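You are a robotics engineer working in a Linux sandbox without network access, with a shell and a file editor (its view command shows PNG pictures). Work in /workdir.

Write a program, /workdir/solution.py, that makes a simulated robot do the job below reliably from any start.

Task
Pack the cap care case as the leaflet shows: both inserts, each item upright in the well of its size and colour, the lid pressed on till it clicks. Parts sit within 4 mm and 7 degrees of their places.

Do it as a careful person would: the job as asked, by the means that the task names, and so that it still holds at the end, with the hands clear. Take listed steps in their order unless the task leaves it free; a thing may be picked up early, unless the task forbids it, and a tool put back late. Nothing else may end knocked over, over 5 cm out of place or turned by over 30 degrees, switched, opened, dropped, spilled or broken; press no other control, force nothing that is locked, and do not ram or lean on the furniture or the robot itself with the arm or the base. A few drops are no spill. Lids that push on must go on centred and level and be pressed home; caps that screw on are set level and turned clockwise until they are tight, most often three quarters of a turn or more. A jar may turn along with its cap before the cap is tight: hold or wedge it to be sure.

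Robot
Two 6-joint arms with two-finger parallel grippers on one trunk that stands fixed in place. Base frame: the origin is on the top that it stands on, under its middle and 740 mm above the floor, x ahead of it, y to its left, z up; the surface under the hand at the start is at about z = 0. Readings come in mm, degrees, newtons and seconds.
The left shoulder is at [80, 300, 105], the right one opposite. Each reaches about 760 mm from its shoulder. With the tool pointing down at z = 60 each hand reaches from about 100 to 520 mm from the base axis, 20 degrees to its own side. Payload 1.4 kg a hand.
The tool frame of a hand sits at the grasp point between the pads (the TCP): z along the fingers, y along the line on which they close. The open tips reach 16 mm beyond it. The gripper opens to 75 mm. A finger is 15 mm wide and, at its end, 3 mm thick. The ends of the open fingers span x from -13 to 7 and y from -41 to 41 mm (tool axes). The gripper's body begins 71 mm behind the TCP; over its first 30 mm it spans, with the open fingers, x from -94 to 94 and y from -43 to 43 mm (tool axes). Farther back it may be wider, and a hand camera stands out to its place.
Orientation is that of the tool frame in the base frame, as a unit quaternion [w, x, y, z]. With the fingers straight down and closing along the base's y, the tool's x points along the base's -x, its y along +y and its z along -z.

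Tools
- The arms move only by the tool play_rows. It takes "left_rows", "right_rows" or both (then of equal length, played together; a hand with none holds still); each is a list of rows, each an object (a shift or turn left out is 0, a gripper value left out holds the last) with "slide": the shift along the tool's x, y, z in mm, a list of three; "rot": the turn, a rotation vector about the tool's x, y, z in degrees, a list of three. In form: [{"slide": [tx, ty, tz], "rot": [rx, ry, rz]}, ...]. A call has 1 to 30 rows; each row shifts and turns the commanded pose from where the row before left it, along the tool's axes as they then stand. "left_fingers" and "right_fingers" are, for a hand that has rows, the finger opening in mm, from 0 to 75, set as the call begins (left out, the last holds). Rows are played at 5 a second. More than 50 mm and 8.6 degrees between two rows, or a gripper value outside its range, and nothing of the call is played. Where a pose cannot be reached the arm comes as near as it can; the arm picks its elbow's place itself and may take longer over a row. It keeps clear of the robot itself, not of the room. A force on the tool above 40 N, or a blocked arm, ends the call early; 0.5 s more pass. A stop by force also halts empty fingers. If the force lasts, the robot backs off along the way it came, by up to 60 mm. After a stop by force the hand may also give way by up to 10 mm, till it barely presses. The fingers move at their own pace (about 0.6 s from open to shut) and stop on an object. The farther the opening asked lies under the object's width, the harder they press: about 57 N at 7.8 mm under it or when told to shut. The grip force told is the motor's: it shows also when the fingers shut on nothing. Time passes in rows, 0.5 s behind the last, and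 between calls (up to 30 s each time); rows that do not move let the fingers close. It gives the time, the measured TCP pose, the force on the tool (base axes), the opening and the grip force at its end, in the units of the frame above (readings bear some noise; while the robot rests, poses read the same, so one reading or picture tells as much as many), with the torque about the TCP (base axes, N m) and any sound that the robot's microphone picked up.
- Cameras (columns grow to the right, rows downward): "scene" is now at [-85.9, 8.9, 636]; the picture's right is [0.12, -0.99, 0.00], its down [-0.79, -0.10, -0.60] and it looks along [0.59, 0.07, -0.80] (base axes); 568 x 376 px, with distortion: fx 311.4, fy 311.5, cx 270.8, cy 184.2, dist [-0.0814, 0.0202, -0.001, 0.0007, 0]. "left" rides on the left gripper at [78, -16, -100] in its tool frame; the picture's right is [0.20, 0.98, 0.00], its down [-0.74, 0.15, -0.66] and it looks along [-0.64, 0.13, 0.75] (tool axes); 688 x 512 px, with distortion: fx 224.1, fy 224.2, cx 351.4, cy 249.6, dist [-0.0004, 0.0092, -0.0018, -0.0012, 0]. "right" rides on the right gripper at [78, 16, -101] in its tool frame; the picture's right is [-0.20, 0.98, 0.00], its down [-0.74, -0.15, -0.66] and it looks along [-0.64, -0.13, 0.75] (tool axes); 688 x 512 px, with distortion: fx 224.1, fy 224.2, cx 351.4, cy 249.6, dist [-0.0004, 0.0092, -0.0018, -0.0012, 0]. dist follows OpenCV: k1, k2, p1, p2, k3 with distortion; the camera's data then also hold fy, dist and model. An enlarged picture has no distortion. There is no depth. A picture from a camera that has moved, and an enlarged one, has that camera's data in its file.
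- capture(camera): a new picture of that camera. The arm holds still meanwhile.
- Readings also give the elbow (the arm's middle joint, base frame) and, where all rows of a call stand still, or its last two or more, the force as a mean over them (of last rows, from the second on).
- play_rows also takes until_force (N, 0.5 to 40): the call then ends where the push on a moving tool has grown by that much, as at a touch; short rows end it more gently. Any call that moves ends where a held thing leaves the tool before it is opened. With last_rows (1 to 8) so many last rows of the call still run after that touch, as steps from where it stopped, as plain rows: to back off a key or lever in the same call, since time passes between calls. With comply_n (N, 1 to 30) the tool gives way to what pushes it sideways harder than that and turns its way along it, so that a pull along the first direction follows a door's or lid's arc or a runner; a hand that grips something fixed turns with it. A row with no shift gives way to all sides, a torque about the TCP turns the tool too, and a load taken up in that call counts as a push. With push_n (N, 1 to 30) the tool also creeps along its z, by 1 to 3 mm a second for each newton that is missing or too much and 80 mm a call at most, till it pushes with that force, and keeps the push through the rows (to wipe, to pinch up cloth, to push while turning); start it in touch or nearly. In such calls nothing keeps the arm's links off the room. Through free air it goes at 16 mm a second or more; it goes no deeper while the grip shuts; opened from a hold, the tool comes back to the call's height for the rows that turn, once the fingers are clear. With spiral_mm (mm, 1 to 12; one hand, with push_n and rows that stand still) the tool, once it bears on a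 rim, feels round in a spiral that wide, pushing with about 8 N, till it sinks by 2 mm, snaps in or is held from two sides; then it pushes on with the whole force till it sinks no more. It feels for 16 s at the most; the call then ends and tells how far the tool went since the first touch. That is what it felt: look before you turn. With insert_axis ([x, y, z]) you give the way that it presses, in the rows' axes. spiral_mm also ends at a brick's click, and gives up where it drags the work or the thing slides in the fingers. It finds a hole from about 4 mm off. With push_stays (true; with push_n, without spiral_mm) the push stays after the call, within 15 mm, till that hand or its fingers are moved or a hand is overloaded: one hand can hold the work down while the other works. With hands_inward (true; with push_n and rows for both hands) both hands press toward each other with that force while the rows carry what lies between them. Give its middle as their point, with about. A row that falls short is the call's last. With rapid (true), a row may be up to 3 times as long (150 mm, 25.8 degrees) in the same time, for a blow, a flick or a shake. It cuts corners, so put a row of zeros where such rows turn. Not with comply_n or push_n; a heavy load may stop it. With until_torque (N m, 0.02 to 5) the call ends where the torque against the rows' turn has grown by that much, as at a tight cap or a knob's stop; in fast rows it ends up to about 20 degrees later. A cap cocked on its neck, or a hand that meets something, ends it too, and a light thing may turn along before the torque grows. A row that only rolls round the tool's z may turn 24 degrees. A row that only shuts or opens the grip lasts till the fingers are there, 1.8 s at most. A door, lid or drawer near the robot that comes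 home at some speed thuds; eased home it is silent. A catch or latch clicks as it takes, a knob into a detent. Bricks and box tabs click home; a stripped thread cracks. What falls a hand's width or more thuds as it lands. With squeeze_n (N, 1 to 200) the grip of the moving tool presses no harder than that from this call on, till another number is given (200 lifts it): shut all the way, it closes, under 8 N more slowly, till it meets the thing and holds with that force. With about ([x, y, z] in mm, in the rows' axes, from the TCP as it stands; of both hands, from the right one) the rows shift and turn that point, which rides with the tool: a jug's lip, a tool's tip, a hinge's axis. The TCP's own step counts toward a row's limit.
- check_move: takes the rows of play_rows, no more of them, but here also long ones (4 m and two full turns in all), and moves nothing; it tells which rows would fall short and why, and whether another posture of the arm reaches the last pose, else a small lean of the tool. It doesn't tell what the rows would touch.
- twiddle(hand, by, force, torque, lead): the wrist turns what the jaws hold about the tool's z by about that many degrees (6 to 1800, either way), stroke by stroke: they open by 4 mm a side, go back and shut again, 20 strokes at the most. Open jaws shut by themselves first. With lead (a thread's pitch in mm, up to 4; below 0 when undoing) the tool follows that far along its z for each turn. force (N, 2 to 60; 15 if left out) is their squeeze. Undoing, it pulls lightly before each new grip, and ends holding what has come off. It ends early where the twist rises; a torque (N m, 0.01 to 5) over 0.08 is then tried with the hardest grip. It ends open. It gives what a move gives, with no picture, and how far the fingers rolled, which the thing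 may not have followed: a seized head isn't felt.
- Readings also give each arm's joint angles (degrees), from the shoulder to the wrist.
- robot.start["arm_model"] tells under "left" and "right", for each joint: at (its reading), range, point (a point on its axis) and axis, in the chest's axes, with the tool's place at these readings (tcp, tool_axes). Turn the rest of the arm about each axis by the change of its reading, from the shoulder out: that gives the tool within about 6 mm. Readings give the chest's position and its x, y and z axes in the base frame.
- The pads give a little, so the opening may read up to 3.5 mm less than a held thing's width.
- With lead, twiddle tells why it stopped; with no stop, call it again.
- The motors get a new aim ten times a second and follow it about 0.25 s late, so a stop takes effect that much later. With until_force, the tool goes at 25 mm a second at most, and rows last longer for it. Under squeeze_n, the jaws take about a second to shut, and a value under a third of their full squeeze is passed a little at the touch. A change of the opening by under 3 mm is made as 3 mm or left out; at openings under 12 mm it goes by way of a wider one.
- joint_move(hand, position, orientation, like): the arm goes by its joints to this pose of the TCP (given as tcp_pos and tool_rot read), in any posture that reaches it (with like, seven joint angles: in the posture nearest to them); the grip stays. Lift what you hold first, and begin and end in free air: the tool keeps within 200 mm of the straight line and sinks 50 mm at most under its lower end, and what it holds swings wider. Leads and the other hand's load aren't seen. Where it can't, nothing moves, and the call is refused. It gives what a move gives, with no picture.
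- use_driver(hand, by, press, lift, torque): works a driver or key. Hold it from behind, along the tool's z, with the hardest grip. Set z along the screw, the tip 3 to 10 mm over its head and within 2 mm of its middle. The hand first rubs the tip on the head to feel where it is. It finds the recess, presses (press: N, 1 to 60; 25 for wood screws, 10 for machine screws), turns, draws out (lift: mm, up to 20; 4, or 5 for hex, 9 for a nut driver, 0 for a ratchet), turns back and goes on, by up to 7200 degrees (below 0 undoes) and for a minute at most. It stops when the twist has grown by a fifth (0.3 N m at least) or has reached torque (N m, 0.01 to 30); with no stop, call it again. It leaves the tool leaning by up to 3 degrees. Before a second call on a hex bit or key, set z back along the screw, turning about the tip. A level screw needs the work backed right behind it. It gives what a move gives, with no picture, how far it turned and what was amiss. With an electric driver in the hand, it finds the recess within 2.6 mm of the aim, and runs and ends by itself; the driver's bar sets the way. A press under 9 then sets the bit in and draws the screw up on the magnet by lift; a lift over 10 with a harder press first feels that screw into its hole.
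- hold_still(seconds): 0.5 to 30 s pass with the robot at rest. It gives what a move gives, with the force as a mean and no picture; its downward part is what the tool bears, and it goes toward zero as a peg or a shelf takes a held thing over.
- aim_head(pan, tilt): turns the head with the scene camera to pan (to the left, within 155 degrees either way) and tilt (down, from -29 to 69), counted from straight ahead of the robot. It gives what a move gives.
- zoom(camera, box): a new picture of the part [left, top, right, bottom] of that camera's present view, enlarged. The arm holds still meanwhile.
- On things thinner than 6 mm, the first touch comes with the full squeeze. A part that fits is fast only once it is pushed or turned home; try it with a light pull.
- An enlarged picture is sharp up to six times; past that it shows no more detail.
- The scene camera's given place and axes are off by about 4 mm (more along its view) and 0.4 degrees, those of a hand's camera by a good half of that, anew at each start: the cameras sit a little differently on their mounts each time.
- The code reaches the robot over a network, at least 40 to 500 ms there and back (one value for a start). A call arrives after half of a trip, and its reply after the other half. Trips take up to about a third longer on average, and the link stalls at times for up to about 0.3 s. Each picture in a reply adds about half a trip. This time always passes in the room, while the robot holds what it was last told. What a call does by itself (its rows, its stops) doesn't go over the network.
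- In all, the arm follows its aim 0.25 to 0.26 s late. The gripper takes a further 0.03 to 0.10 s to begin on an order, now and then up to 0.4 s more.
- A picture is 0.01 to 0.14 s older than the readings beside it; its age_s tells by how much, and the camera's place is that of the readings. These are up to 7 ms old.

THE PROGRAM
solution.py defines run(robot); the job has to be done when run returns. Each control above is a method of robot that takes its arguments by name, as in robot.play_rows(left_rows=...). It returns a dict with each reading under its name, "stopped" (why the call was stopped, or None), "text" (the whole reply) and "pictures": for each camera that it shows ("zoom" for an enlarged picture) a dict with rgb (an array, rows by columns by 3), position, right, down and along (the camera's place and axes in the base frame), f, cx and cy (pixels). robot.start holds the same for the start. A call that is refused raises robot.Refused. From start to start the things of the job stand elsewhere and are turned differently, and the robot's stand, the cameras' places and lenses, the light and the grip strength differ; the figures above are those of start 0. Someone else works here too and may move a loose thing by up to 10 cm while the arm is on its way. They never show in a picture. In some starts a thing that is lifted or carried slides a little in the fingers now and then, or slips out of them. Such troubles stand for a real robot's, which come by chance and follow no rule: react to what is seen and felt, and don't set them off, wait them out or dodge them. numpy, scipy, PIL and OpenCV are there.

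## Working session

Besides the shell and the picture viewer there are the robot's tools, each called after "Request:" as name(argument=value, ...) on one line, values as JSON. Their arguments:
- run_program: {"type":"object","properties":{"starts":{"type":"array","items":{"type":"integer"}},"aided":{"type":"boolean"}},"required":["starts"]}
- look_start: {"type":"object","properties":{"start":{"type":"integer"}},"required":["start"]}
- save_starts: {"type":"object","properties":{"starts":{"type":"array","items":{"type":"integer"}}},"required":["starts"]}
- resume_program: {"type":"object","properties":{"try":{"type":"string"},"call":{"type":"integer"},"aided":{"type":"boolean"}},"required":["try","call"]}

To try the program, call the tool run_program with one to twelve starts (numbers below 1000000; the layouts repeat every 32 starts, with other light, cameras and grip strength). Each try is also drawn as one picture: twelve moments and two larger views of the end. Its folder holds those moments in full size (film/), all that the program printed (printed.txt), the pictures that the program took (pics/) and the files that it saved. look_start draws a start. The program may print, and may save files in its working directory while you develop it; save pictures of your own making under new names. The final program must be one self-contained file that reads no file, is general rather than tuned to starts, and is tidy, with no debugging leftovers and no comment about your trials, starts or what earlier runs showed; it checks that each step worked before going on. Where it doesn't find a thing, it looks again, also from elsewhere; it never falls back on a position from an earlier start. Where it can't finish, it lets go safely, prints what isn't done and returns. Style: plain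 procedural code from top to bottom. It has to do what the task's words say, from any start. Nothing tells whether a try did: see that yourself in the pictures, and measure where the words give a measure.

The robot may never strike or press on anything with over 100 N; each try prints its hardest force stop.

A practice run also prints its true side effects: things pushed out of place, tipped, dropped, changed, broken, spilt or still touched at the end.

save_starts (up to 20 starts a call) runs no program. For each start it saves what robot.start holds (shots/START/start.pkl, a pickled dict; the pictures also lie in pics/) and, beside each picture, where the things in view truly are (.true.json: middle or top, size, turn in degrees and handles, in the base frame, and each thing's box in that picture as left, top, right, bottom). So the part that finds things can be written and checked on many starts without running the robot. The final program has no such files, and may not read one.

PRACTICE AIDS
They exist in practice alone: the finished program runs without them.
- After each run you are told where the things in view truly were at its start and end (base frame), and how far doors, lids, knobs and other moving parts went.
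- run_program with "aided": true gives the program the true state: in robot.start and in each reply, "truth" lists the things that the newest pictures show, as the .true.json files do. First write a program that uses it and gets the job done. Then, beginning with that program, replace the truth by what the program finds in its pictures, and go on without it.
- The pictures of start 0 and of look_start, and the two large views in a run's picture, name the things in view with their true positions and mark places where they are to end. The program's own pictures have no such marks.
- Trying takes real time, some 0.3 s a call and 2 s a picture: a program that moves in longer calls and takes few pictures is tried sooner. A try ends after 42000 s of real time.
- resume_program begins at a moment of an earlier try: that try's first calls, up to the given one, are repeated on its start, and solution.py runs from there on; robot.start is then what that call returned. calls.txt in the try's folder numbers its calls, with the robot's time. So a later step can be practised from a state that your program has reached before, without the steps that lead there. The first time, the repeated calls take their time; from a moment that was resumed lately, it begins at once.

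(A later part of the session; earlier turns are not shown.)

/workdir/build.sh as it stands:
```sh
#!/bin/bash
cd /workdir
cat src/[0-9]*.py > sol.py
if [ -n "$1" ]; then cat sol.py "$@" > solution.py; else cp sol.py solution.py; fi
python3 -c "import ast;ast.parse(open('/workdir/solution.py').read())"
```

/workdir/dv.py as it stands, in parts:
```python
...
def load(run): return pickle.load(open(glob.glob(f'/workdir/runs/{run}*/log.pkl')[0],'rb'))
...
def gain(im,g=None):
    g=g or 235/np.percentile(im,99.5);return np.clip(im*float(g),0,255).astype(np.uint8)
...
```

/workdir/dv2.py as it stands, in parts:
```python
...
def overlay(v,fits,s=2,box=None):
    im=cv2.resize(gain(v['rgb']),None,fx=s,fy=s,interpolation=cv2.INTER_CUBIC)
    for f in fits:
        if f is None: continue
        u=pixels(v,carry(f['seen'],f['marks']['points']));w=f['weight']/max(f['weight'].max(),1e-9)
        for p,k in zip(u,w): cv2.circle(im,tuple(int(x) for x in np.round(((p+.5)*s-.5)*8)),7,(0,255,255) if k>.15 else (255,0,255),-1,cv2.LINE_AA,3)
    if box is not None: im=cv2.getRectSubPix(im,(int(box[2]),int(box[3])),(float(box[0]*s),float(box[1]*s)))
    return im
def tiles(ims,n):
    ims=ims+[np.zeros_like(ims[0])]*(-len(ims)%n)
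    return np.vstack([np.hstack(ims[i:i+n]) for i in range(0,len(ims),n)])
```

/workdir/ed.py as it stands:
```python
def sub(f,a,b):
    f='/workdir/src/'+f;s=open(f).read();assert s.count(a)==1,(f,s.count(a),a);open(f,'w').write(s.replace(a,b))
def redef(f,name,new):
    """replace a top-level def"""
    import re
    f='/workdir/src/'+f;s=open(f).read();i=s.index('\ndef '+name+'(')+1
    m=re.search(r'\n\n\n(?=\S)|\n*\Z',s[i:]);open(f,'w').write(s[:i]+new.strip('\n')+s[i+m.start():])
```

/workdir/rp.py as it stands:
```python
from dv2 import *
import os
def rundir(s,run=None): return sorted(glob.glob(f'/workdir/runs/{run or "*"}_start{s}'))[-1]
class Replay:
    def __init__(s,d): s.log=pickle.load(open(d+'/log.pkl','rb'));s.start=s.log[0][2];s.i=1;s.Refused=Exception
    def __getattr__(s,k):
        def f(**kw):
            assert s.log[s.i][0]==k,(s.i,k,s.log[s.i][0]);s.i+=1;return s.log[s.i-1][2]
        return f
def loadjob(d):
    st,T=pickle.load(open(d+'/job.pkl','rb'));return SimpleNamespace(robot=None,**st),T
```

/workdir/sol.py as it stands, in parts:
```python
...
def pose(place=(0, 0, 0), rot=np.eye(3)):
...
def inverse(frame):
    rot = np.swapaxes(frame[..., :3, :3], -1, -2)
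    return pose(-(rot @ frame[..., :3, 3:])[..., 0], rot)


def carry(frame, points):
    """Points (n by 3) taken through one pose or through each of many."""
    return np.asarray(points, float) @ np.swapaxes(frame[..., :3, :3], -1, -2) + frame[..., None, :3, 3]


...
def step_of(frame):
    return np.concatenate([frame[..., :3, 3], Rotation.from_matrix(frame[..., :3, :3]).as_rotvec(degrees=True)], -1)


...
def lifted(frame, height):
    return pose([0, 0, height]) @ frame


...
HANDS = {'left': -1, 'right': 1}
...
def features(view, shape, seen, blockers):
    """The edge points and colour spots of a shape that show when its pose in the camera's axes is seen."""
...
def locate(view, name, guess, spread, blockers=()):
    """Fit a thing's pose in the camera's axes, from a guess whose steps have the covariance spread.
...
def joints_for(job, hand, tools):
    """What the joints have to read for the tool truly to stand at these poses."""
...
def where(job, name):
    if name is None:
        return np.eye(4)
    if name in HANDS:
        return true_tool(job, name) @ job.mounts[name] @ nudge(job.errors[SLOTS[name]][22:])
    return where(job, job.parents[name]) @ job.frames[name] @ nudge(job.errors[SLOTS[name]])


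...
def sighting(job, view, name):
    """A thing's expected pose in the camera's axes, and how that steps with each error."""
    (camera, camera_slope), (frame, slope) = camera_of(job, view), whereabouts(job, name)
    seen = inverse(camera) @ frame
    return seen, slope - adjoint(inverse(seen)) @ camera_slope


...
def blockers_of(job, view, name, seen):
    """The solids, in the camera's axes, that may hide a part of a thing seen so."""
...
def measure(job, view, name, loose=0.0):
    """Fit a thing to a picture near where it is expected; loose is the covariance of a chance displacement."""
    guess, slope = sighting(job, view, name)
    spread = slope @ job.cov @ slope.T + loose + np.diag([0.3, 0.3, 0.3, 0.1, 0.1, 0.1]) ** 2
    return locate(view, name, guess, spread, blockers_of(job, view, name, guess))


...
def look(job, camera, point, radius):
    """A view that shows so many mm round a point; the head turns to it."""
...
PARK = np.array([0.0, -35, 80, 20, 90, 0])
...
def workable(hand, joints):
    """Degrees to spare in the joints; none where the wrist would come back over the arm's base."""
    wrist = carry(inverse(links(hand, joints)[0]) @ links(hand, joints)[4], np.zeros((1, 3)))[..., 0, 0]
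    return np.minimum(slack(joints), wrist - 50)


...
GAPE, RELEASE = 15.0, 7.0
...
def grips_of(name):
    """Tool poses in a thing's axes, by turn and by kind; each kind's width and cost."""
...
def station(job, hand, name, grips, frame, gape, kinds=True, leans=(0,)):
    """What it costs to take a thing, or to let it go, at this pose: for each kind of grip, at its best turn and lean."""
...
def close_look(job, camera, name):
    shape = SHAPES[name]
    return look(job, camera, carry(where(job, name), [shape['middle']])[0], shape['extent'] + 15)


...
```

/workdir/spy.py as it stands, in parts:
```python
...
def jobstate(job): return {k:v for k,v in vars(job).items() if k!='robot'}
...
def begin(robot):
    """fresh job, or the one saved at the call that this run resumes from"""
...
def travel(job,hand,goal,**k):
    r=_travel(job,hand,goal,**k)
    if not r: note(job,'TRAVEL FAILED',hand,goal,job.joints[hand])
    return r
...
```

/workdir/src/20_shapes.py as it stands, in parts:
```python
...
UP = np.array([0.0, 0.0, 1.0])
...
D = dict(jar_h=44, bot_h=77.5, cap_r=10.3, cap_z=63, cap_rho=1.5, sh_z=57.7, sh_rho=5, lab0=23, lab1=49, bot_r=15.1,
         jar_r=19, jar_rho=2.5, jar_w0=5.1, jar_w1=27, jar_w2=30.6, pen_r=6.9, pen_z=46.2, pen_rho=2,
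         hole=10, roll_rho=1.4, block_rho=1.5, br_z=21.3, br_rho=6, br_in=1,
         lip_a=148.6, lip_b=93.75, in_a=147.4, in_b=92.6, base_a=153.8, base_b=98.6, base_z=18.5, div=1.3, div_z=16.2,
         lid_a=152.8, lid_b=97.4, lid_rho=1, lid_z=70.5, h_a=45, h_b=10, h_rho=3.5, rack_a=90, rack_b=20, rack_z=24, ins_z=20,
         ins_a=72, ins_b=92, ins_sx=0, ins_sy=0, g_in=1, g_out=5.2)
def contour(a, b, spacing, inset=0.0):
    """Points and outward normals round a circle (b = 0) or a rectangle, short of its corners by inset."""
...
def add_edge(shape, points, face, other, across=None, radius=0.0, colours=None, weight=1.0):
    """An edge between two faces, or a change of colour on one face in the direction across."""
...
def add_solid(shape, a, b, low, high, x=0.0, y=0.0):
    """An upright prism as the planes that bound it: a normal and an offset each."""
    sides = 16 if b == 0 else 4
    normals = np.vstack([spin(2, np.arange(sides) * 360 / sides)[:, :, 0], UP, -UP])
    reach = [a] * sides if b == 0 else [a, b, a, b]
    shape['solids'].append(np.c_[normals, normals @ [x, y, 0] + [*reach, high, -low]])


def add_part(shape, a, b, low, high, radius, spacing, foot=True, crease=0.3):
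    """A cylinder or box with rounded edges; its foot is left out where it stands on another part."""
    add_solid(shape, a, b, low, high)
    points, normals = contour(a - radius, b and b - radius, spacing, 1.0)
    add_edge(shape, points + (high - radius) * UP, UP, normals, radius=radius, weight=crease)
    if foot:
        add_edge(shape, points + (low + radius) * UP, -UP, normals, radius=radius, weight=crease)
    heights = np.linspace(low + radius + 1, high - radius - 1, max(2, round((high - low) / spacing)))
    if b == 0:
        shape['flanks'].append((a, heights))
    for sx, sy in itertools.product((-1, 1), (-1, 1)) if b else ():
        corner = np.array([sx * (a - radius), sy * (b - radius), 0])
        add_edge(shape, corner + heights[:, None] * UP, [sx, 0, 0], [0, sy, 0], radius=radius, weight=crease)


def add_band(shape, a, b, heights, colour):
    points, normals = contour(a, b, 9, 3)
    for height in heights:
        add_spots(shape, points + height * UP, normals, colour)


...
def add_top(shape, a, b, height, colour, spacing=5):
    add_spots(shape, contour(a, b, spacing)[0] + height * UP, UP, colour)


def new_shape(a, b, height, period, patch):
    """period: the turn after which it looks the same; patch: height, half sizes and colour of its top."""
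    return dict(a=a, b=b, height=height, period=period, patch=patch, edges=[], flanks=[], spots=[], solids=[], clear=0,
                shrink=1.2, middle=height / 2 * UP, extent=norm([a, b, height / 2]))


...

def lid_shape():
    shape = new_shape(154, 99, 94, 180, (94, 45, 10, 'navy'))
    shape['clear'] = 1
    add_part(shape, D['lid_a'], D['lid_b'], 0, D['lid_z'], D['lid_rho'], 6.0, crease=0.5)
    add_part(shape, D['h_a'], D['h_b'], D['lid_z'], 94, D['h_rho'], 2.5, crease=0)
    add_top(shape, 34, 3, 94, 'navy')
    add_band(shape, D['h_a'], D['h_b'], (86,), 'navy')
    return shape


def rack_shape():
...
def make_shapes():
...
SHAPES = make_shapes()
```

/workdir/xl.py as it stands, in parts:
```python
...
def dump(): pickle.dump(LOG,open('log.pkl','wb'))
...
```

View /workdir/pics/m.png

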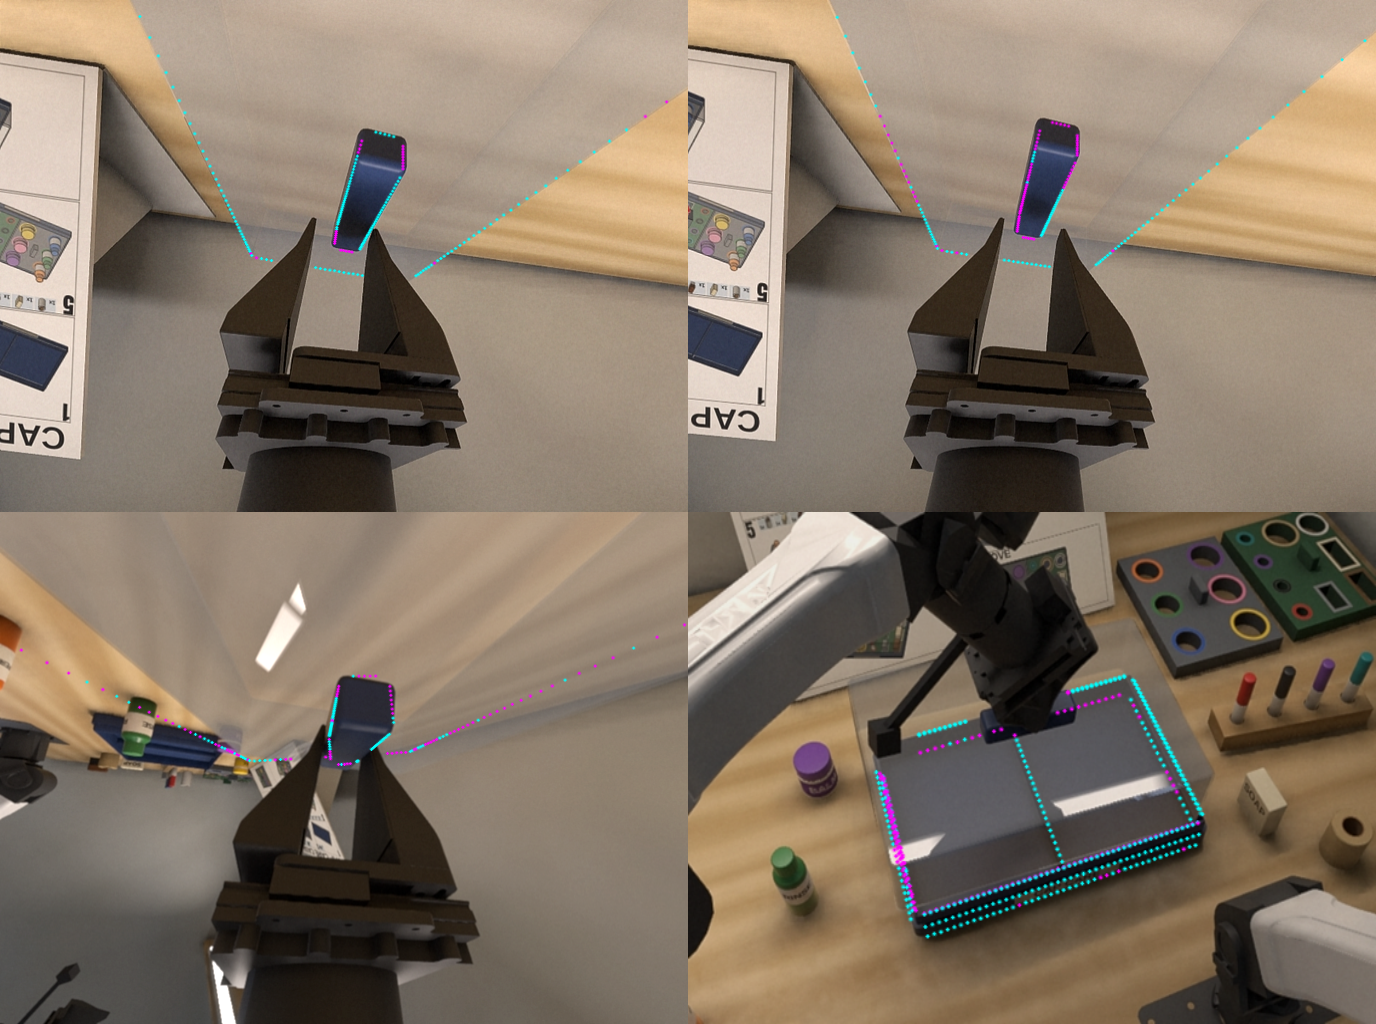

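```bash
cd /workdir; grep "check\|CHECK" runs/031_start64/notes.txt runs/031_start82/notes.txt runs/031_start84/notes.txt| cut -d: -f2 | cut -c1-100 | head -30; cat g9.py | cut -c1-200
```

```text
[36]   check left case lid 0.71/0.7 [ 0. -0. -0. -0. -0.  0.]
[38]   check left case lid 0.65/0.7 0.65/0.7 [-0. -0.  0.  0.  0. -0.]
[47]   check left case lid 0.55/0.7 0.56/0.7 [-1.7 -3.5 -0.   0.   0.   0.2]
[49]   CHECK FAILED left case lid 0.43/0.7 0.48/0.7 [0. 0. 0. 0. 0. 0.]
[54]   check left case lid 0.70/0.7 0.70/0.7 [ 1.1 -0.1  0.  -0.   0.   0.2]
[56]   check left case lid 0.65/0.7 0.65/0.7 [ 0.7  0.  -0.  -0.   0.   0.1]
[65]   check left case lid 0.57/0.7 0.57/0.7 [-1.3 -3.4 -0.   0.  -0.  -0. ]
[67]   CHECK FAILED left case lid 0.48/0.7 0.49/0.7 [0. 0. 0. 0. 0. 0.]
[48]   check left case lid 0.66/0.6 0.61/0.6 [ 0.  -0.1 -0.   0.  -0.   0. ]
[50]   check left case lid 0.58/0.6 0.58/0.6 [ 0. -0. -0. -0. -0. -0.]
[59]   check left case lid 0.60/0.6 0.60/0.6 [-1.2 -1.9 -0.  -0.  -0.   0.5]
[61]   check left case lid 0.54/0.6 0.54/0.6 [-0.6 -0.5 -0.  -0.  -0.  -0.2]
[70]   check left case lid 0.62/0.6 0.62/0.6 [-0.9 -1.3 -0.  -0.   0.  -0.3]
[72]   check left case lid 0.53/0.6 0.54/0.6 [ 0.1 -0.2 -0.  -0.  -0.  -0.1]
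[81]   check left case lid 0.57/0.6 0.57/0.6 [-1.4 -0.9  0.  -0.   0.  -0.6]
[83]   check left case lid 0.51/0.6 0.53/0.6 [ 0.2 -0.6 -0.  -0.  -0.  -0.1]
[37]   check left case lid 0.58/0.7 0.67/0.7 [-0.  0.  0.  0.  0. -0.]
[39]   check left case lid 0.56/0.7 0.56/0.7 [ 0. -0. -0. -0. -0.  0.]
[43]   CHECK FAILED left case lid 0.38/0.7 0.42/0.7 0.43/0.6 [0. 0. 0. 0. 0. 0.]
[45]   check left case lid 0.67/0.6 0.60/0.6 0.31/0.6 [ 0.2 -4.9 -2.  -2.  -0.1 -0.6]
[45]   check left care case 0.53/0.6 0.53/0.6 [ 0.  0.  0. -0.  0. -0.]
[47]   check scene case lid 0.50/0.7 0.56/0.7 0.55/0.7 [-4.6 -0.5 -1.8 -0.5 -1.1  0.9]
[47]   CHECK FAILED scene care case 0.44/0.9 0.44/0.9 [0. 0. 0. 0. 0. 0.]
[49]   check left case lid 0.60/0.6 0.67/0.6 0.67/0.6 [ 3.1 -0.4  1.3  0.2  1.3 -1. ]
[49]   check left care case 0.51/0.5 0.51/0.5 [ 0.  0.  0. -0.  0. -0.]
[51]   check scene case lid 0.51/0.7 0.60/0.7 0.58/0.7 [-3.1  8.2  4.   2.  -0.1  0.6]
[51]   CHECK FAILED scene care case 0.46/0.8 0.47/0.8 [0. 0. 0. 0. 0. 0.]
from g4 import *
import g6
g6.lsq2(['care case'],[],its=1) if 0 else None
g6.lsq2(['care case'],['lip_a','lip_b','base_a','base_b','base_z','in_a','in_b','div','div_z'])
D.update(lid_a=154,lid_b=99)
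g6.lsq2(['case lid'],['lid_a','lid_b','lid_z','h_a','h_b','h_rho'])
```

```bash
cd /workdir; cat g4.py g6.py | cut -c1-230; ls runs/009*/ runs/009*/pics | head -40 | tr '\n' ' '
```

```text
from g2 import *
def lsq(O,keys,its=6,spread=[1,1,1,.2,.2,.2]):
    for it in range(its):
        H=np.eye(len(keys))*.3;g=np.zeros(len(keys));sup=[]
        for n in {o[1] for o in O}: build(n)
        for o in O:
            sp=o[5] if len(o)>5 else spread
            f=o[3]=locate(o[2],o[1],o[3]['seen'],np.diag(sp)**2,o[4]);m=f['marks'];sup.append(f['support']);J=[]
            for k in keys:
                D[k]+=.01;build(o[1]);m2=features(o[2],SHAPES[o[1]],f['start'],o[4]);D[k]-=.01
                pos={i:p for i,p in zip(m2['index'],m2['places'])}
                J.append([((pos.get(i,p)-p)@nn)/.01 for i,p,nn in zip(m['index'],m['places'],m['normals'])])
            build(o[1]);J=np.array(J).T;J[np.abs(J)>30]=0
            A=f['slope'][:,:6];W=f['weight'];P=np.linalg.inv(A.T@(A*W[:,None])+np.diag(1/np.array(sp,float)**2))
            C=J.T@(A*W[:,None]);H+=J.T@(J*W[:,None])-C@P@C.T;g+=J.T@(W*f['shift'])-C@P@(A.T@(W*f['shift']))
        d=np.linalg.solve(H,g)
        for k,x in zip(keys,d): D[k]+=x
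    print({k:f'{D[k]:.2f}+-{s:.2f}' for k,s in zip(keys,np.sqrt(np.diag(np.linalg.inv(H))))},np.round(sup,2))
def more(run,name,keys,sp,first):
    L=dict(load(run));T={n:tpose(t) for n,t in L['truth'].items()};O=[]
    for k in keys:
        c=list(L[k]['pictures'].values())[0];cam='scene' if run=='009' else 'left'
        v=rawview(c,wood_gain(L['start']['pictures'][cam]['rgb']))
        f=locate(v,name,inverse(v['pose'])@T[name],np.diag(first)**2)
        if f: O.append([run,name,v,f,[],sp])
    return O
if __name__=='__main__':
    D.update(lip_a=149,lip_b=94,in_a=148,in_b=93,base_z=17,floor=3,div=1.5,div_z=15);build('care case')
    O=gather(['care case'])+more('009','care case',['z care case','case0','case1','case2','case3'],[1,1,2,.15,.15,.2],[6,6,.5,.1,.1,1])
    lsq(O,['lip_a','lip_b','base_z','floor','div','div_z'],spread=[1,1,2,.15,.15,.2])
    save(tiles([overlay(v,[f],1.3) for s,n,v,f,*b in O][1:5],2),'m2')
from g4 import *
ALL=pickle.load(open('/tmp/all.pkl','rb'))
def lsq2(names,keys,sp=(.4,.4,.25,.08,.08,.3),its=6):
    O=[o for o in ALL if o[1] in names];S=np.diag(sp)**2;seen={i:o[4] for i,o in enumerate(O)}
    for it in range(its):
        H=np.eye(len(keys))*.3;g=np.zeros(len(keys));sup=[]
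        for n in names: build(n)
        for i,(s,n,rgb,v,sn,prior,bl) in enumerate(O):
            v.setdefault('tones',{})
            f=locate(v,n,seen[i],S*4,bl);seen[i]=f['seen'];m=f['marks'];sup.append(f['support']);J=[]
            for k in keys:
                D[k]+=.01;build(n);m2=features(v,SHAPES[n],f['start'],bl);D[k]-=.01
                pos={i:p for i,p in zip(m2['index'],m2['places'])}
                J.append([((pos.get(i,p)-p)@nn)/.01 for i,p,nn in zip(m['index'],m['places'],m['normals'])])
            build(n);J=np.array(J).T;J[np.abs(J)>30]=0
            A=f['slope'][:,:6];W=f['weight'];Si=np.linalg.inv(S);P=np.linalg.inv(A.T@(A*W[:,None])+Si)
            b=A.T@(W*f['shift'])-Si@step_of(inverse(prior)@f['start'])
            C=J.T@(A*W[:,None]);H+=J.T@(J*W[:,None])-C@P@C.T;g+=J.T@(W*f['shift'])-C@P@b
        d=np.linalg.solve(H,g)
        for k,x in zip(keys,d): D[k]+=x
    print({k:f'{D[k]:.2f}+-{s:.2f}' for k,s in zip(keys,np.sqrt(np.diag(np.linalg.inv(H))))},np.round(np.mean(sup),2))
if __name__=='__main__':
    lsq2(['grey insert'],['ins_z','ins_a','ins_b','ins_sx','ins_sy','g_in','g_out'])
    lsq2(['green insert'],['ins_z','ins_a','ins_b','ins_sx','ins_sy','g_in','g_out'])
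    lsq2(['care case'],['lip_a','lip_b','base_a','base_b','base_z','floor','div','div_z'])
    lsq2(['case lid'],['lid_a','lid_b','lid_z','h_a','h_b','h_rho'])
    lsq2([n for n in ITEMS if 'bottle' in n],['bot_h','cap_r','sh_z','lab0','lab1','bot_r'])
    lsq2([n for n in ITEMS if 'jar' in n],['jar_h','jar_r','jar_rho','jar_w0','jar_w1','jar_w2'])
    lsq2([n for n in ITEMS if 'pen' in n],['pen_r','pen_z','pen_rho'])
    # colours
    from collections import defaultdict
    C=defaultdict(list);inv={tuple(np.round(tone(k),4)):k for k in COLOURS}
    for s,n,rgb,v,sn,prior,bl in ALL:
        v.setdefault('tones',{});m=features(v,SHAPES[n],sn,bl);sp=m['spots'];t=probe(blurred(v,.8),pixels(v,carry(sn,sp[:,:3])))
        key=[(inv[tuple(np.round(r[6:],4))],r[5]>.5) for r in sp]
        for k in set(key): C[(ITEMS[n][6] if n in ITEMS else n,*k)].append(np.median(t[[kk==k for kk in key]],0))
    for k in sorted(C,key=lambda k:(k[1],k[0],k[2])):
        a=np.array(C[k]);print(k[1],k[0],'top' if k[2] else 'side',len(a),np.round(np.exp(a.mean(0))-20),'light sd %.2f'%a.mean(1).std(),'hue sd %.2f'%norm((a-a.mean(1,keepdims=True)).std(0)))
runs/009_start14/: calls.txt film film.png log.pkl pics printed.txt solution.py  runs/009_start14/pics: 000_left.json 000_left.png 000_right.json 000_right.png 000_scene.json 000_scene.png 007_scene.json 007_scene.png 009_scene.json 009_scene.png 011_scene.json 011_scene.png 013_scene.json 013_scene.png 015_zoom.json 015_zoom.png 017_zoom.json 017_zoom.png 020_zoom.json 020_zoom.png 022_zoom.json 022_zoom.png 024_zoom.json 024_zoom.png 027_zoom.json 027_zoom.png 029_zoom.json 029_zoom.png 031_zoom.json 031_zoom.png 
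```

```bash
cd /workdir; cat > t3.py <<'E'
from rp import *
L=dict(load('009'));print(list(L.keys()));print(L['truth'].get('case lid'))
ks=[k for k in L if 'lid' in k]
ims=[cv2.resize(gain(list(L[k]['pictures'].values())[0]['rgb']),(688,456)) for k in ks][:6]
cv2.imwrite('pics/m.png',tiles(ims,2)[...,::-1])
E
python3 t3.py
```

```text
['start', 'z care case', 'z grey insert', 'z wash bottle', 'z rinse bottle', 'z proofer bottle', 'z wax jar', 'z paste jar', 'z balm jar', 'z green insert', 'z black fabric pen', 'z suede eraser', 'z sweatband tape', 'z felt brush', 'z stain soap', 'z lint refill', 'z case lid', 'case0', 'case1', 'case2', 'case3', 'case4', 'truth', 'gp0', 'g0', 'gp1', 'g1', 'gp2', 'g2', 'gp3', 'g3', 'hp0', 'h0', 'hp1', 'h1', 'hp2', 'h2', 'hp3', 'h3', 'hz']
{'name': 'case lid', 'centre': [555.0, 288.0, 47.0], 'size': [308.0, 198.0, 94.0], 'yaw': 105.0, 'tilt': 0, 'foot_top_z': [0.0, 94.0]}
```

View /workdir/pics/m.png

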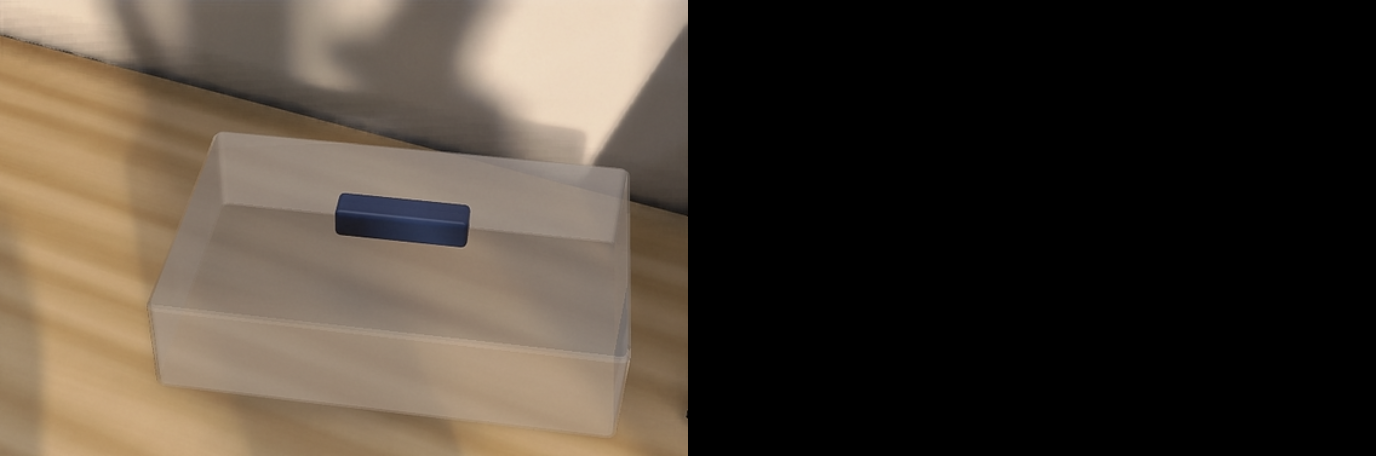

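```bash
cd /workdir; cat > e19.py <<'E'
def run(robot):
    job,res=begin(robot);out=[]
    n='case lid';F=where(job,n)
    def keep(v):
        st={k:(x.copy() if hasattr(x,'copy') else x) for k,x in jobstate(job).items() if k not in('lenses','reply')}
        out.append((st,{k:x for k,x in v.items() if k not in('tones','smooth')}))
    try:
        for h in HANDS: travel(job,h,PARK)
        for p in([0,0,82],[-150,-95,35],[-150,95,35],[150,95,35],[150,-95,35]): keep(look(job,'scene',carry(F,[p])[0],50))
        keep(close_look(job,'scene',n))
        g=grips_of(n);s=station(job,'left',n,g,F,GAPE)
        for k,up,sh in((7,40,0),(8,45,0),(8,70,60),(9,60,-60),(10,110,0),(8,45,-90)):
            t=lifted(F@pose([0,sh,0])@s.reaches[k],up);j=joints_for(job,'left',t)
            if workable('left',j)>2 and travel(job,'left',j,fingers=35): keep(close_look(job,'left',n))
    finally: pickle.dump((out,job.robot.truth),open('views.pkl','wb'))
E
./build.sh spy.py e19.py; echo "031_start69 33" > resume.txt
```

```text
(no output)
```

Request:
resume_program(try="031_start69", call=33, aided=true)

```text
start 69: the program ran to its end; ended at 110 s after 24 calls; force stops 0; side effects: none; picture: runs/032_start69/film.png
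truly, at the start (base frame, mm): care case middle [328.0, 34.0, 16.0], turned -97.0 degrees; grey insert middle [596.0, -262.0, 21.0], turned -93.0 degrees; wash bottle middle [215.0, 326.0, 39.0], turned -62.0 degrees; rinse bottle middle [374.0, 276.0, 39.0], turned 28.0 degrees; proofer bottle middle [137.0, 233.0, 39.0], turned -68.0 degrees; wax jar middle [170.0, -25.0, 22.0], turned 106.0 degrees; paste jar middle [339.0, 529.0, 22.0], turned -23.0 degrees; balm jar middle [461.0, 250.0, 22.0], turned -93.0 degrees; green insert middle [593.0, -441.0, 21.0], turned -89.0 degrees; red fabric pen middle [319.0, -182.0, 44.0], turned -83.0 degrees; black fabric pen middle [324.0, -227.0, 44.0], turned -83.0 degrees; purple fabric pen middle [330.0, -271.0, 44.0], turned -83.0 degrees; teal fabric pen middle [335.0, -316.0, 44.0], turned -83.0 degrees; suede eraser middle [449.0, -312.0, 22.0], turned -74.0 degrees; sweatband tape middle [361.0, -409.0, 21.0], turned -37.0 degrees; felt brush middle [452.0, -190.0, 22.0], turned -101.0 degrees
truly, at the end (base frame, mm): care case middle [328.0, 34.0, 16.0], turned -97.0 degrees; grey insert middle [596.0, -262.0, 21.0], turned -93.0 degrees; wash bottle middle [215.0, 326.0, 39.0], turned -62.0 degrees; rinse bottle middle [374.0, 276.0, 39.0], turned 28.0 degrees; proofer bottle middle [137.0, 233.0, 39.0], turned -68.0 degrees; wax jar middle [170.0, -25.0, 22.0], turned 106.0 degrees; paste jar middle [339.0, 529.0, 22.0], turned -23.0 degrees; balm jar middle [461.0, 250.0, 22.0], turned -93.0 degrees; green insert middle [593.0, -441.0, 21.0], turned -89.0 degrees; red fabric pen middle [319.0, -182.0, 44.0], turned -83.0 degrees; black fabric pen middle [324.0, -227.0, 44.0], turned -83.0 degrees;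 purple fabric pen middle [330.0, -271.0, 44.0], turned -83.0 degrees; teal fabric pen middle [335.0, -316.0, 44.0], turned -83.0 degrees; suede eraser middle [449.0, -312.0, 22.0], turned -74.0 degrees; sweatband tape middle [361.0, -409.0, 21.0], turned -37.0 degrees; felt brush middle [452.0, -190.0, 22.0], turned -101.0 degrees
```

```bash
cd /workdir; cat > t3.py <<'E'
from rp import *
O,T=pickle.load(open('runs/032_start69/views.pkl','rb'));print(len(O),T.get('case lid'))
ims=[]
for st,v in O:
    job=SimpleNamespace(**st);v['tones']={};v['smooth']=cv2.GaussianBlur(v['image'],(0,0),.7)
    f=measure(job,v,'case lid');print(v['camera'],f and round(f['support'],2),end=' ')
    if len(ims)<4: ims.append(overlay(v,[f],1.2))
cv2.imwrite('pics/m.png',tiles(ims,2)[...,::-1])
E
python3 t3.py
```

```text
11 None
scene 0.56 scene 0.64 scene 0.57 scene 0.51 scene 0.53 scene 0.64 left 0.72 left 0.71 left 0.71 left 0.7 left 0.79 
```

View /workdir/pics/m.png

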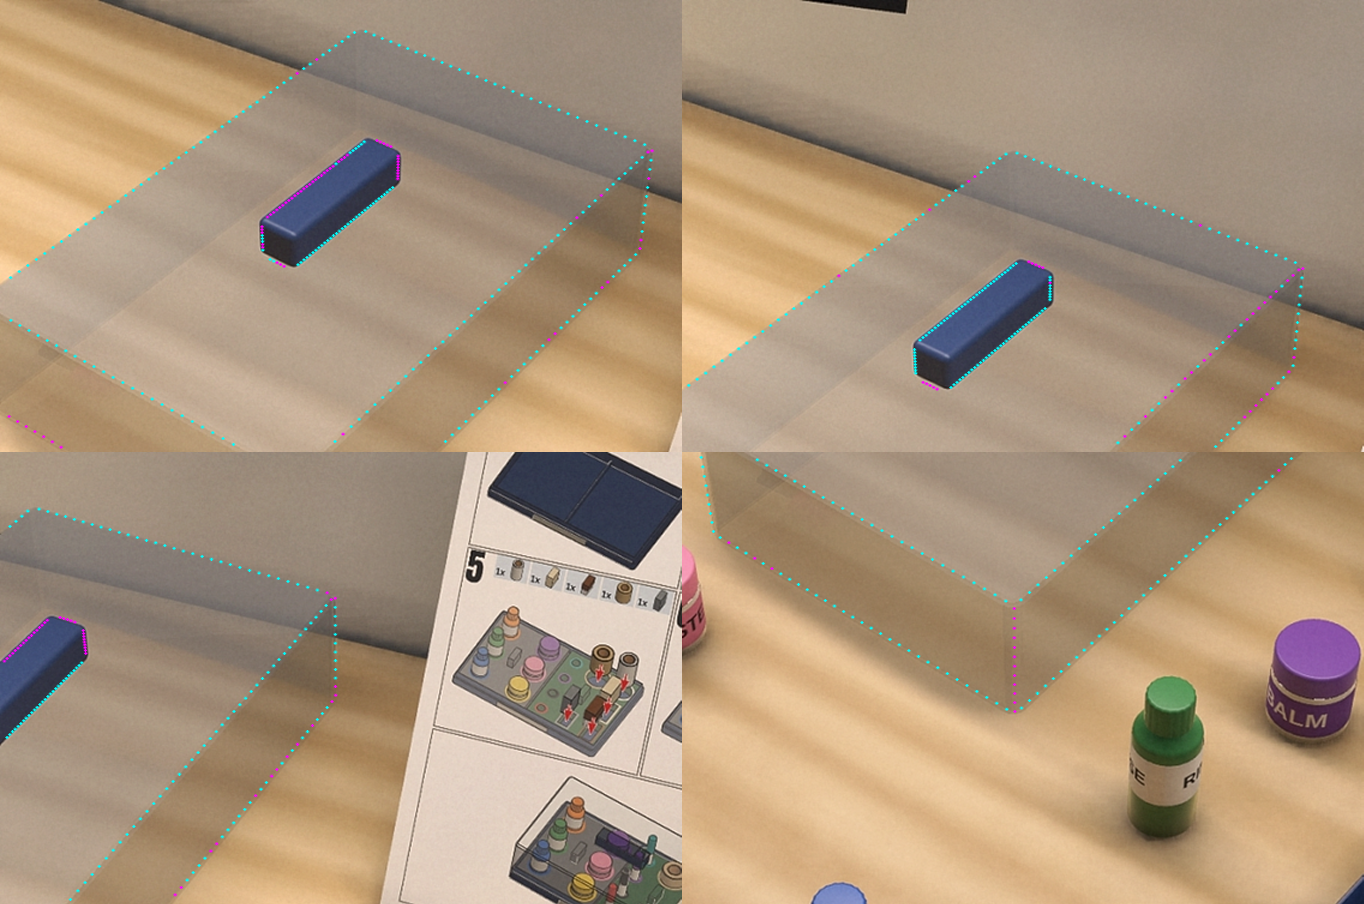

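```bash
cd /workdir; python3 - <<'E'
from ed import *
redef('20_shapes.py','add_part','''
def add_part(shape, a, b, low, high, radius, spacing, foot=True, crease=0.3, corner=0.0):
    """A cylinder or box with rounded edges; its foot is left out where it stands on another part."""
    add_solid(shape, a, b, low, high)
    corner = max(corner, radius)
    points, normals = contour(a - radius, b and b - radius, spacing, 1.0 + corner - radius)
    add_edge(shape, points + (high - radius) * UP, UP, normals, radius=radius, weight=crease)
    if foot:
        add_edge(shape, points + (low + radius) * UP, -UP, normals, radius=radius, weight=crease)
    heights = np.linspace(low + radius + 1, high - radius - 1, max(2, round((high - low) / spacing)))
    if b == 0:
        shape['flanks'].append((a, heights))
    for sx, sy in itertools.product((-1, 1), (-1, 1)) if b else ():
        core = np.array([sx * (a - corner), sy * (b - corner), 0]) + heights[:, None] * UP
        add_edge(shape, core, [sx, 0, 0], [0, sy, 0], radius=corner, weight=crease * (corner == radius))
''')
redef('20_shapes.py','lid_shape','''
def lid_shape():
    shape = new_shape(154, 99, 94, 180, (94, 45, 10, 'navy'))
    shape['clear'], shape['shrink'] = 1, 1.5
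    add_part(shape, D['lid_a'], D['lid_b'], D['lid_0'], D['lid_z'], D['lid_rho'], 6.0, crease=0.2, corner=D['lid_c'])
    add_part(shape, D['h_a'], D['h_b'], D['h_0'], D['h_z'], D['h_rho'], 2.5, crease=0)
    add_top(shape, 34, 3, 94, 'navy')
    add_band(shape, D['h_a'], D['h_b'], (86,), 'navy')
    return shape
''')
sub('20_shapes.py','lid_a=152.8, lid_b=97.4, lid_rho=1, lid_z=70.5,','lid_a=154, lid_b=99, lid_rho=1, lid_z=72, lid_0=0, lid_c=5, h_0=72, h_z=94,')
E
./build.sh; cat > g11.py <<'E'
from rp import *
def build(): sol.SHAPES['case lid'].update(sol.make_shapes()['case lid'])
def quick():
    s=lid_shape();s['edges'],s['spots']=np.vstack(s['edges']),np.vstack(s['spots']);SHAPES['case lid'].update(s)
O,T=pickle.load(open('runs/032_start69/views.pkl','rb'));n='case lid';A=[]
for f in ['031_start64/weak47','031_start82/weak61','031_start82/weak72','031_start84/weak37','031_start84/weak39','031_start69/weak47','031_start69/weak54']:
    for g in glob.glob(f'runs/{f}_*'): O.append(pickle.load(open(g,'rb'))[:2])
for st,v in O:
    job=SimpleNamespace(**st);v['tones']={};v['smooth']=cv2.GaussianBlur(v['image'],(0,0),.7)
    seen=sighting(job,v,n)[0];sp=[3,3,1.5,.2,.2,.5] if v['camera']=='scene' else [3,3,3,1,1,1]
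    A.append([v,seen,seen,blockers_of(job,v,n,seen),np.diag(sp)**2])
def lsq(keys,its=7):
    for it in range(its):
        H=np.eye(len(keys))*.3;g=np.zeros(len(keys));sup=[];quick()
        for o in A:
            v,prior,seen,bl,S=o
            f=locate(v,n,seen,S/(1 if it==0 else 4),bl);o[2]=f['seen'];o[5:]=[];m=f['marks'];sup.append(f['support']);J=[];v['fit']=f
            for k in keys:
                D[k]+=.01;quick();m2=features(v,SHAPES[n],f['start'],bl);D[k]-=.01
                pos={i:p for i,p in zip(m2['index'],m2['places'])}
                J.append([((pos.get(i,p)-p)@nn)/.01 for i,p,nn in zip(m['index'],m['places'],m['normals'])])
            quick();J=np.array(J).T;J[np.abs(J)>30]=0
            B=f['slope'][:,:6];W=f['weight'];Si=np.linalg.inv(S);P=np.linalg.inv(B.T@(B*W[:,None])+Si)
            b=B.T@(W*f['shift'])-Si@step_of(inverse(prior)@f['start'])
            C=J.T@(B*W[:,None]);H+=J.T@(J*W[:,None])-C@P@C.T;g+=J.T@(W*f['shift'])-C@P@b
        for k,x in zip(keys,np.linalg.solve(H,g)): D[k]+=x
    print({k:f'{D[k]:.2f}+-{s:.2f}' for k,s in zip(keys,np.sqrt(np.diag(np.linalg.inv(H))))},np.round(sup,2))
lsq(['lid_z','h_0','h_a','h_b','h_rho','lid_c','lid_rho'])
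lsq(['lid_b','lid_0','lid_z','h_0','h_a','h_b','h_rho','lid_c','lid_rho'])
cv2.imwrite('pics/m.png',tiles([cv2.resize(overlay(A[i][0],[A[i][0]['fit']],1.2),(688,490)) for i in(0,5,6,-3)],2)[...,::-1])
E
OMP_NUM_THREADS=1 python3 g11.py
```

```text
{'lid_z': '71.99+-0.27', 'h_0': '72.89+-0.33', 'h_a': '45.50+-0.19', 'h_b': '12.11+-0.09', 'h_rho': '4.07+-0.48', 'lid_c': '7.50+-0.41', 'lid_rho': '2.73+-0.40'} [0.63 0.67 0.68 0.61 0.67 0.73 0.78 0.77 0.79 0.76 0.82 0.85 0.71 0.63 0.77 0.74 0.75]
{'lid_b': '97.87+-0.13', 'lid_0': '-2.71+-0.27', 'lid_z': '71.08+-0.22', 'h_0': '72.12+-0.24', 'h_a': '45.25+-0.11', 'h_b': '11.89+-0.06', 'h_rho': '3.84+-0.29', 'lid_c': '2.18+-0.54', 'lid_rho': '0.84+-0.54'} [0.73 0.78 0.76 0.69 0.78 0.74 0.82 0.82 0.86 0.81 0.83 0.86 0.79 0.77 0.81 0.82 0.82]
```

View /workdir/pics/m.png

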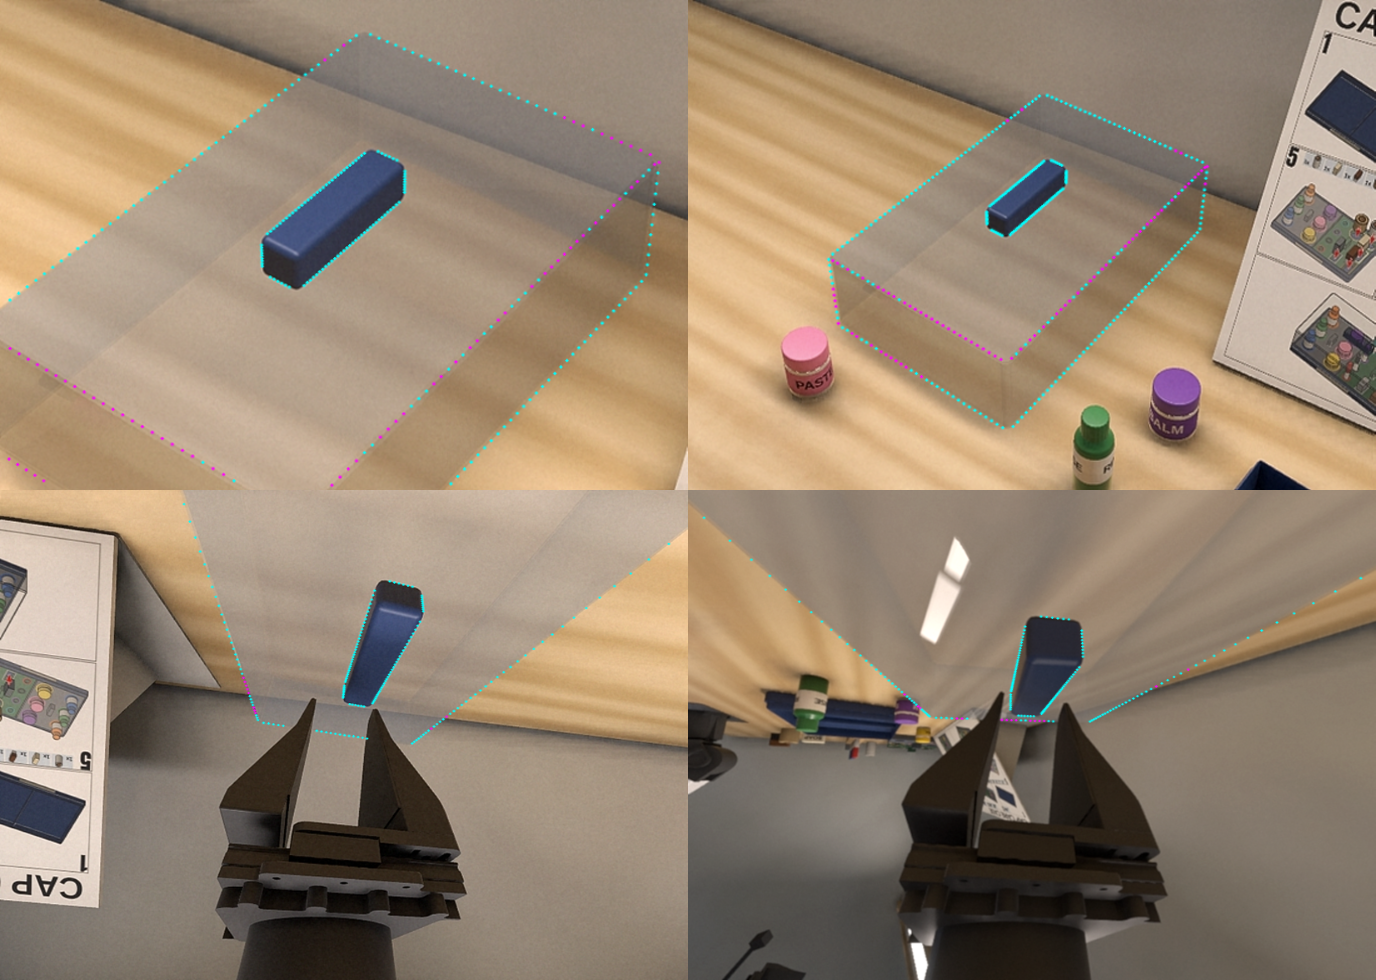

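```bash
cd /workdir; python3 - <<'E'
from ed import *
redef('20_shapes.py','lid_shape','''
def lid_shape():
    shape = new_shape(154, 99, 94, 180, (94, 45, 12, 'navy'))
    shape['clear'], shape['shrink'] = 1, 1.5
    add_part(shape, D['lid_a'], D['lid_b'], 0, D['lid_z'], D['lid_rho'], 6.0, foot=False, crease=0.2, corner=D['lid_c'])
    points, normals = contour(D['lid_a'] + D['lid_t'], D['lid_b'] + D['lid_t'], 6, 5)
    add_edge(shape, points, -UP, normals, weight=0)
    add_part(shape, D['h_a'], D['h_b'], D['h_0'], D['h_z'], D['h_rho'], 2.5, crease=0)
    add_top(shape, 34, 4, 94, 'navy')
    add_band(shape, D['h_a'], D['h_b'], (86,), 'navy')
    return shape
''')
sub('20_shapes.py','lid_0=0,','lid_t=0.5,')
sub('20_shapes.py','h_a=45, h_b=10, h_rho=3.5','h_a=45, h_b=12, h_rho=4')
s=open('g11.py').read();i=s.index("lsq(['lid_z'");j=s.index('cv2.imwrite')
open('g11.py','w').write(s[:i]+"lsq(['lid_a','lid_b','lid_t','lid_z','h_0','h_rho','lid_c','lid_rho'])\nlsq(['lid_a','lid_b','lid_t','lid_z','h_0','h_rho','lid_c','lid_rho'])\nprint([step_of(inverse(o[1])@o[2])[:3].round(1).tolist() for o in A])\n"+s[j:])
E
./build.sh; OMP_NUM_THREADS=1 python3 g11.py
```

```text
{'lid_a': '152.43+-0.25', 'lid_b': '97.29+-0.19', 'lid_t': '1.76+-0.21', 'lid_z': '70.54+-0.23', 'h_0': '71.77+-0.15', 'h_rho': '4.57+-0.13', 'lid_c': '0.43+-0.70', 'lid_rho': '-0.78+-0.65'} [0.78 0.79 0.76 0.69 0.78 0.77 0.82 0.82 0.85 0.83 0.82 0.87 0.79 0.78 0.81 0.82 0.82]
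{'lid_a': '152.35+-0.25', 'lid_b': '97.22+-0.18', 'lid_t': '1.83+-0.21', 'lid_z': '70.47+-0.23', 'h_0': '71.77+-0.15', 'h_rho': '4.58+-0.13', 'lid_c': '0.16+-0.70', 'lid_rho': '-1.04+-0.64'} [0.78 0.79 0.76 0.69 0.79 0.77 0.81 0.81 0.85 0.83 0.82 0.87 0.79 0.79 0.81 0.82 0.82]
[[-0.0, 0.5, -0.0], [-0.2, 0.0, -0.3], [0.2, 0.3, 0.2], [-0.7, 0.1, -0.5], [-0.5, 0.4, -0.2], [-1.4, -0.8, -1.2], [3.0, -12.5, 3.8], [4.6, -12.5, 3.1], [1.4, -11.0, 2.6], [4.4, -14.6, 1.6], [3.7, -12.4, 4.3], [-0.8, -0.5, 1.2], [0.4, 2.0, 1.7], [-0.5, 0.7, 1.0], [-2.5, 0.1, -1.5], [-0.5, 1.2, 0.7], [0.4, -1.0, 0.1]]
```

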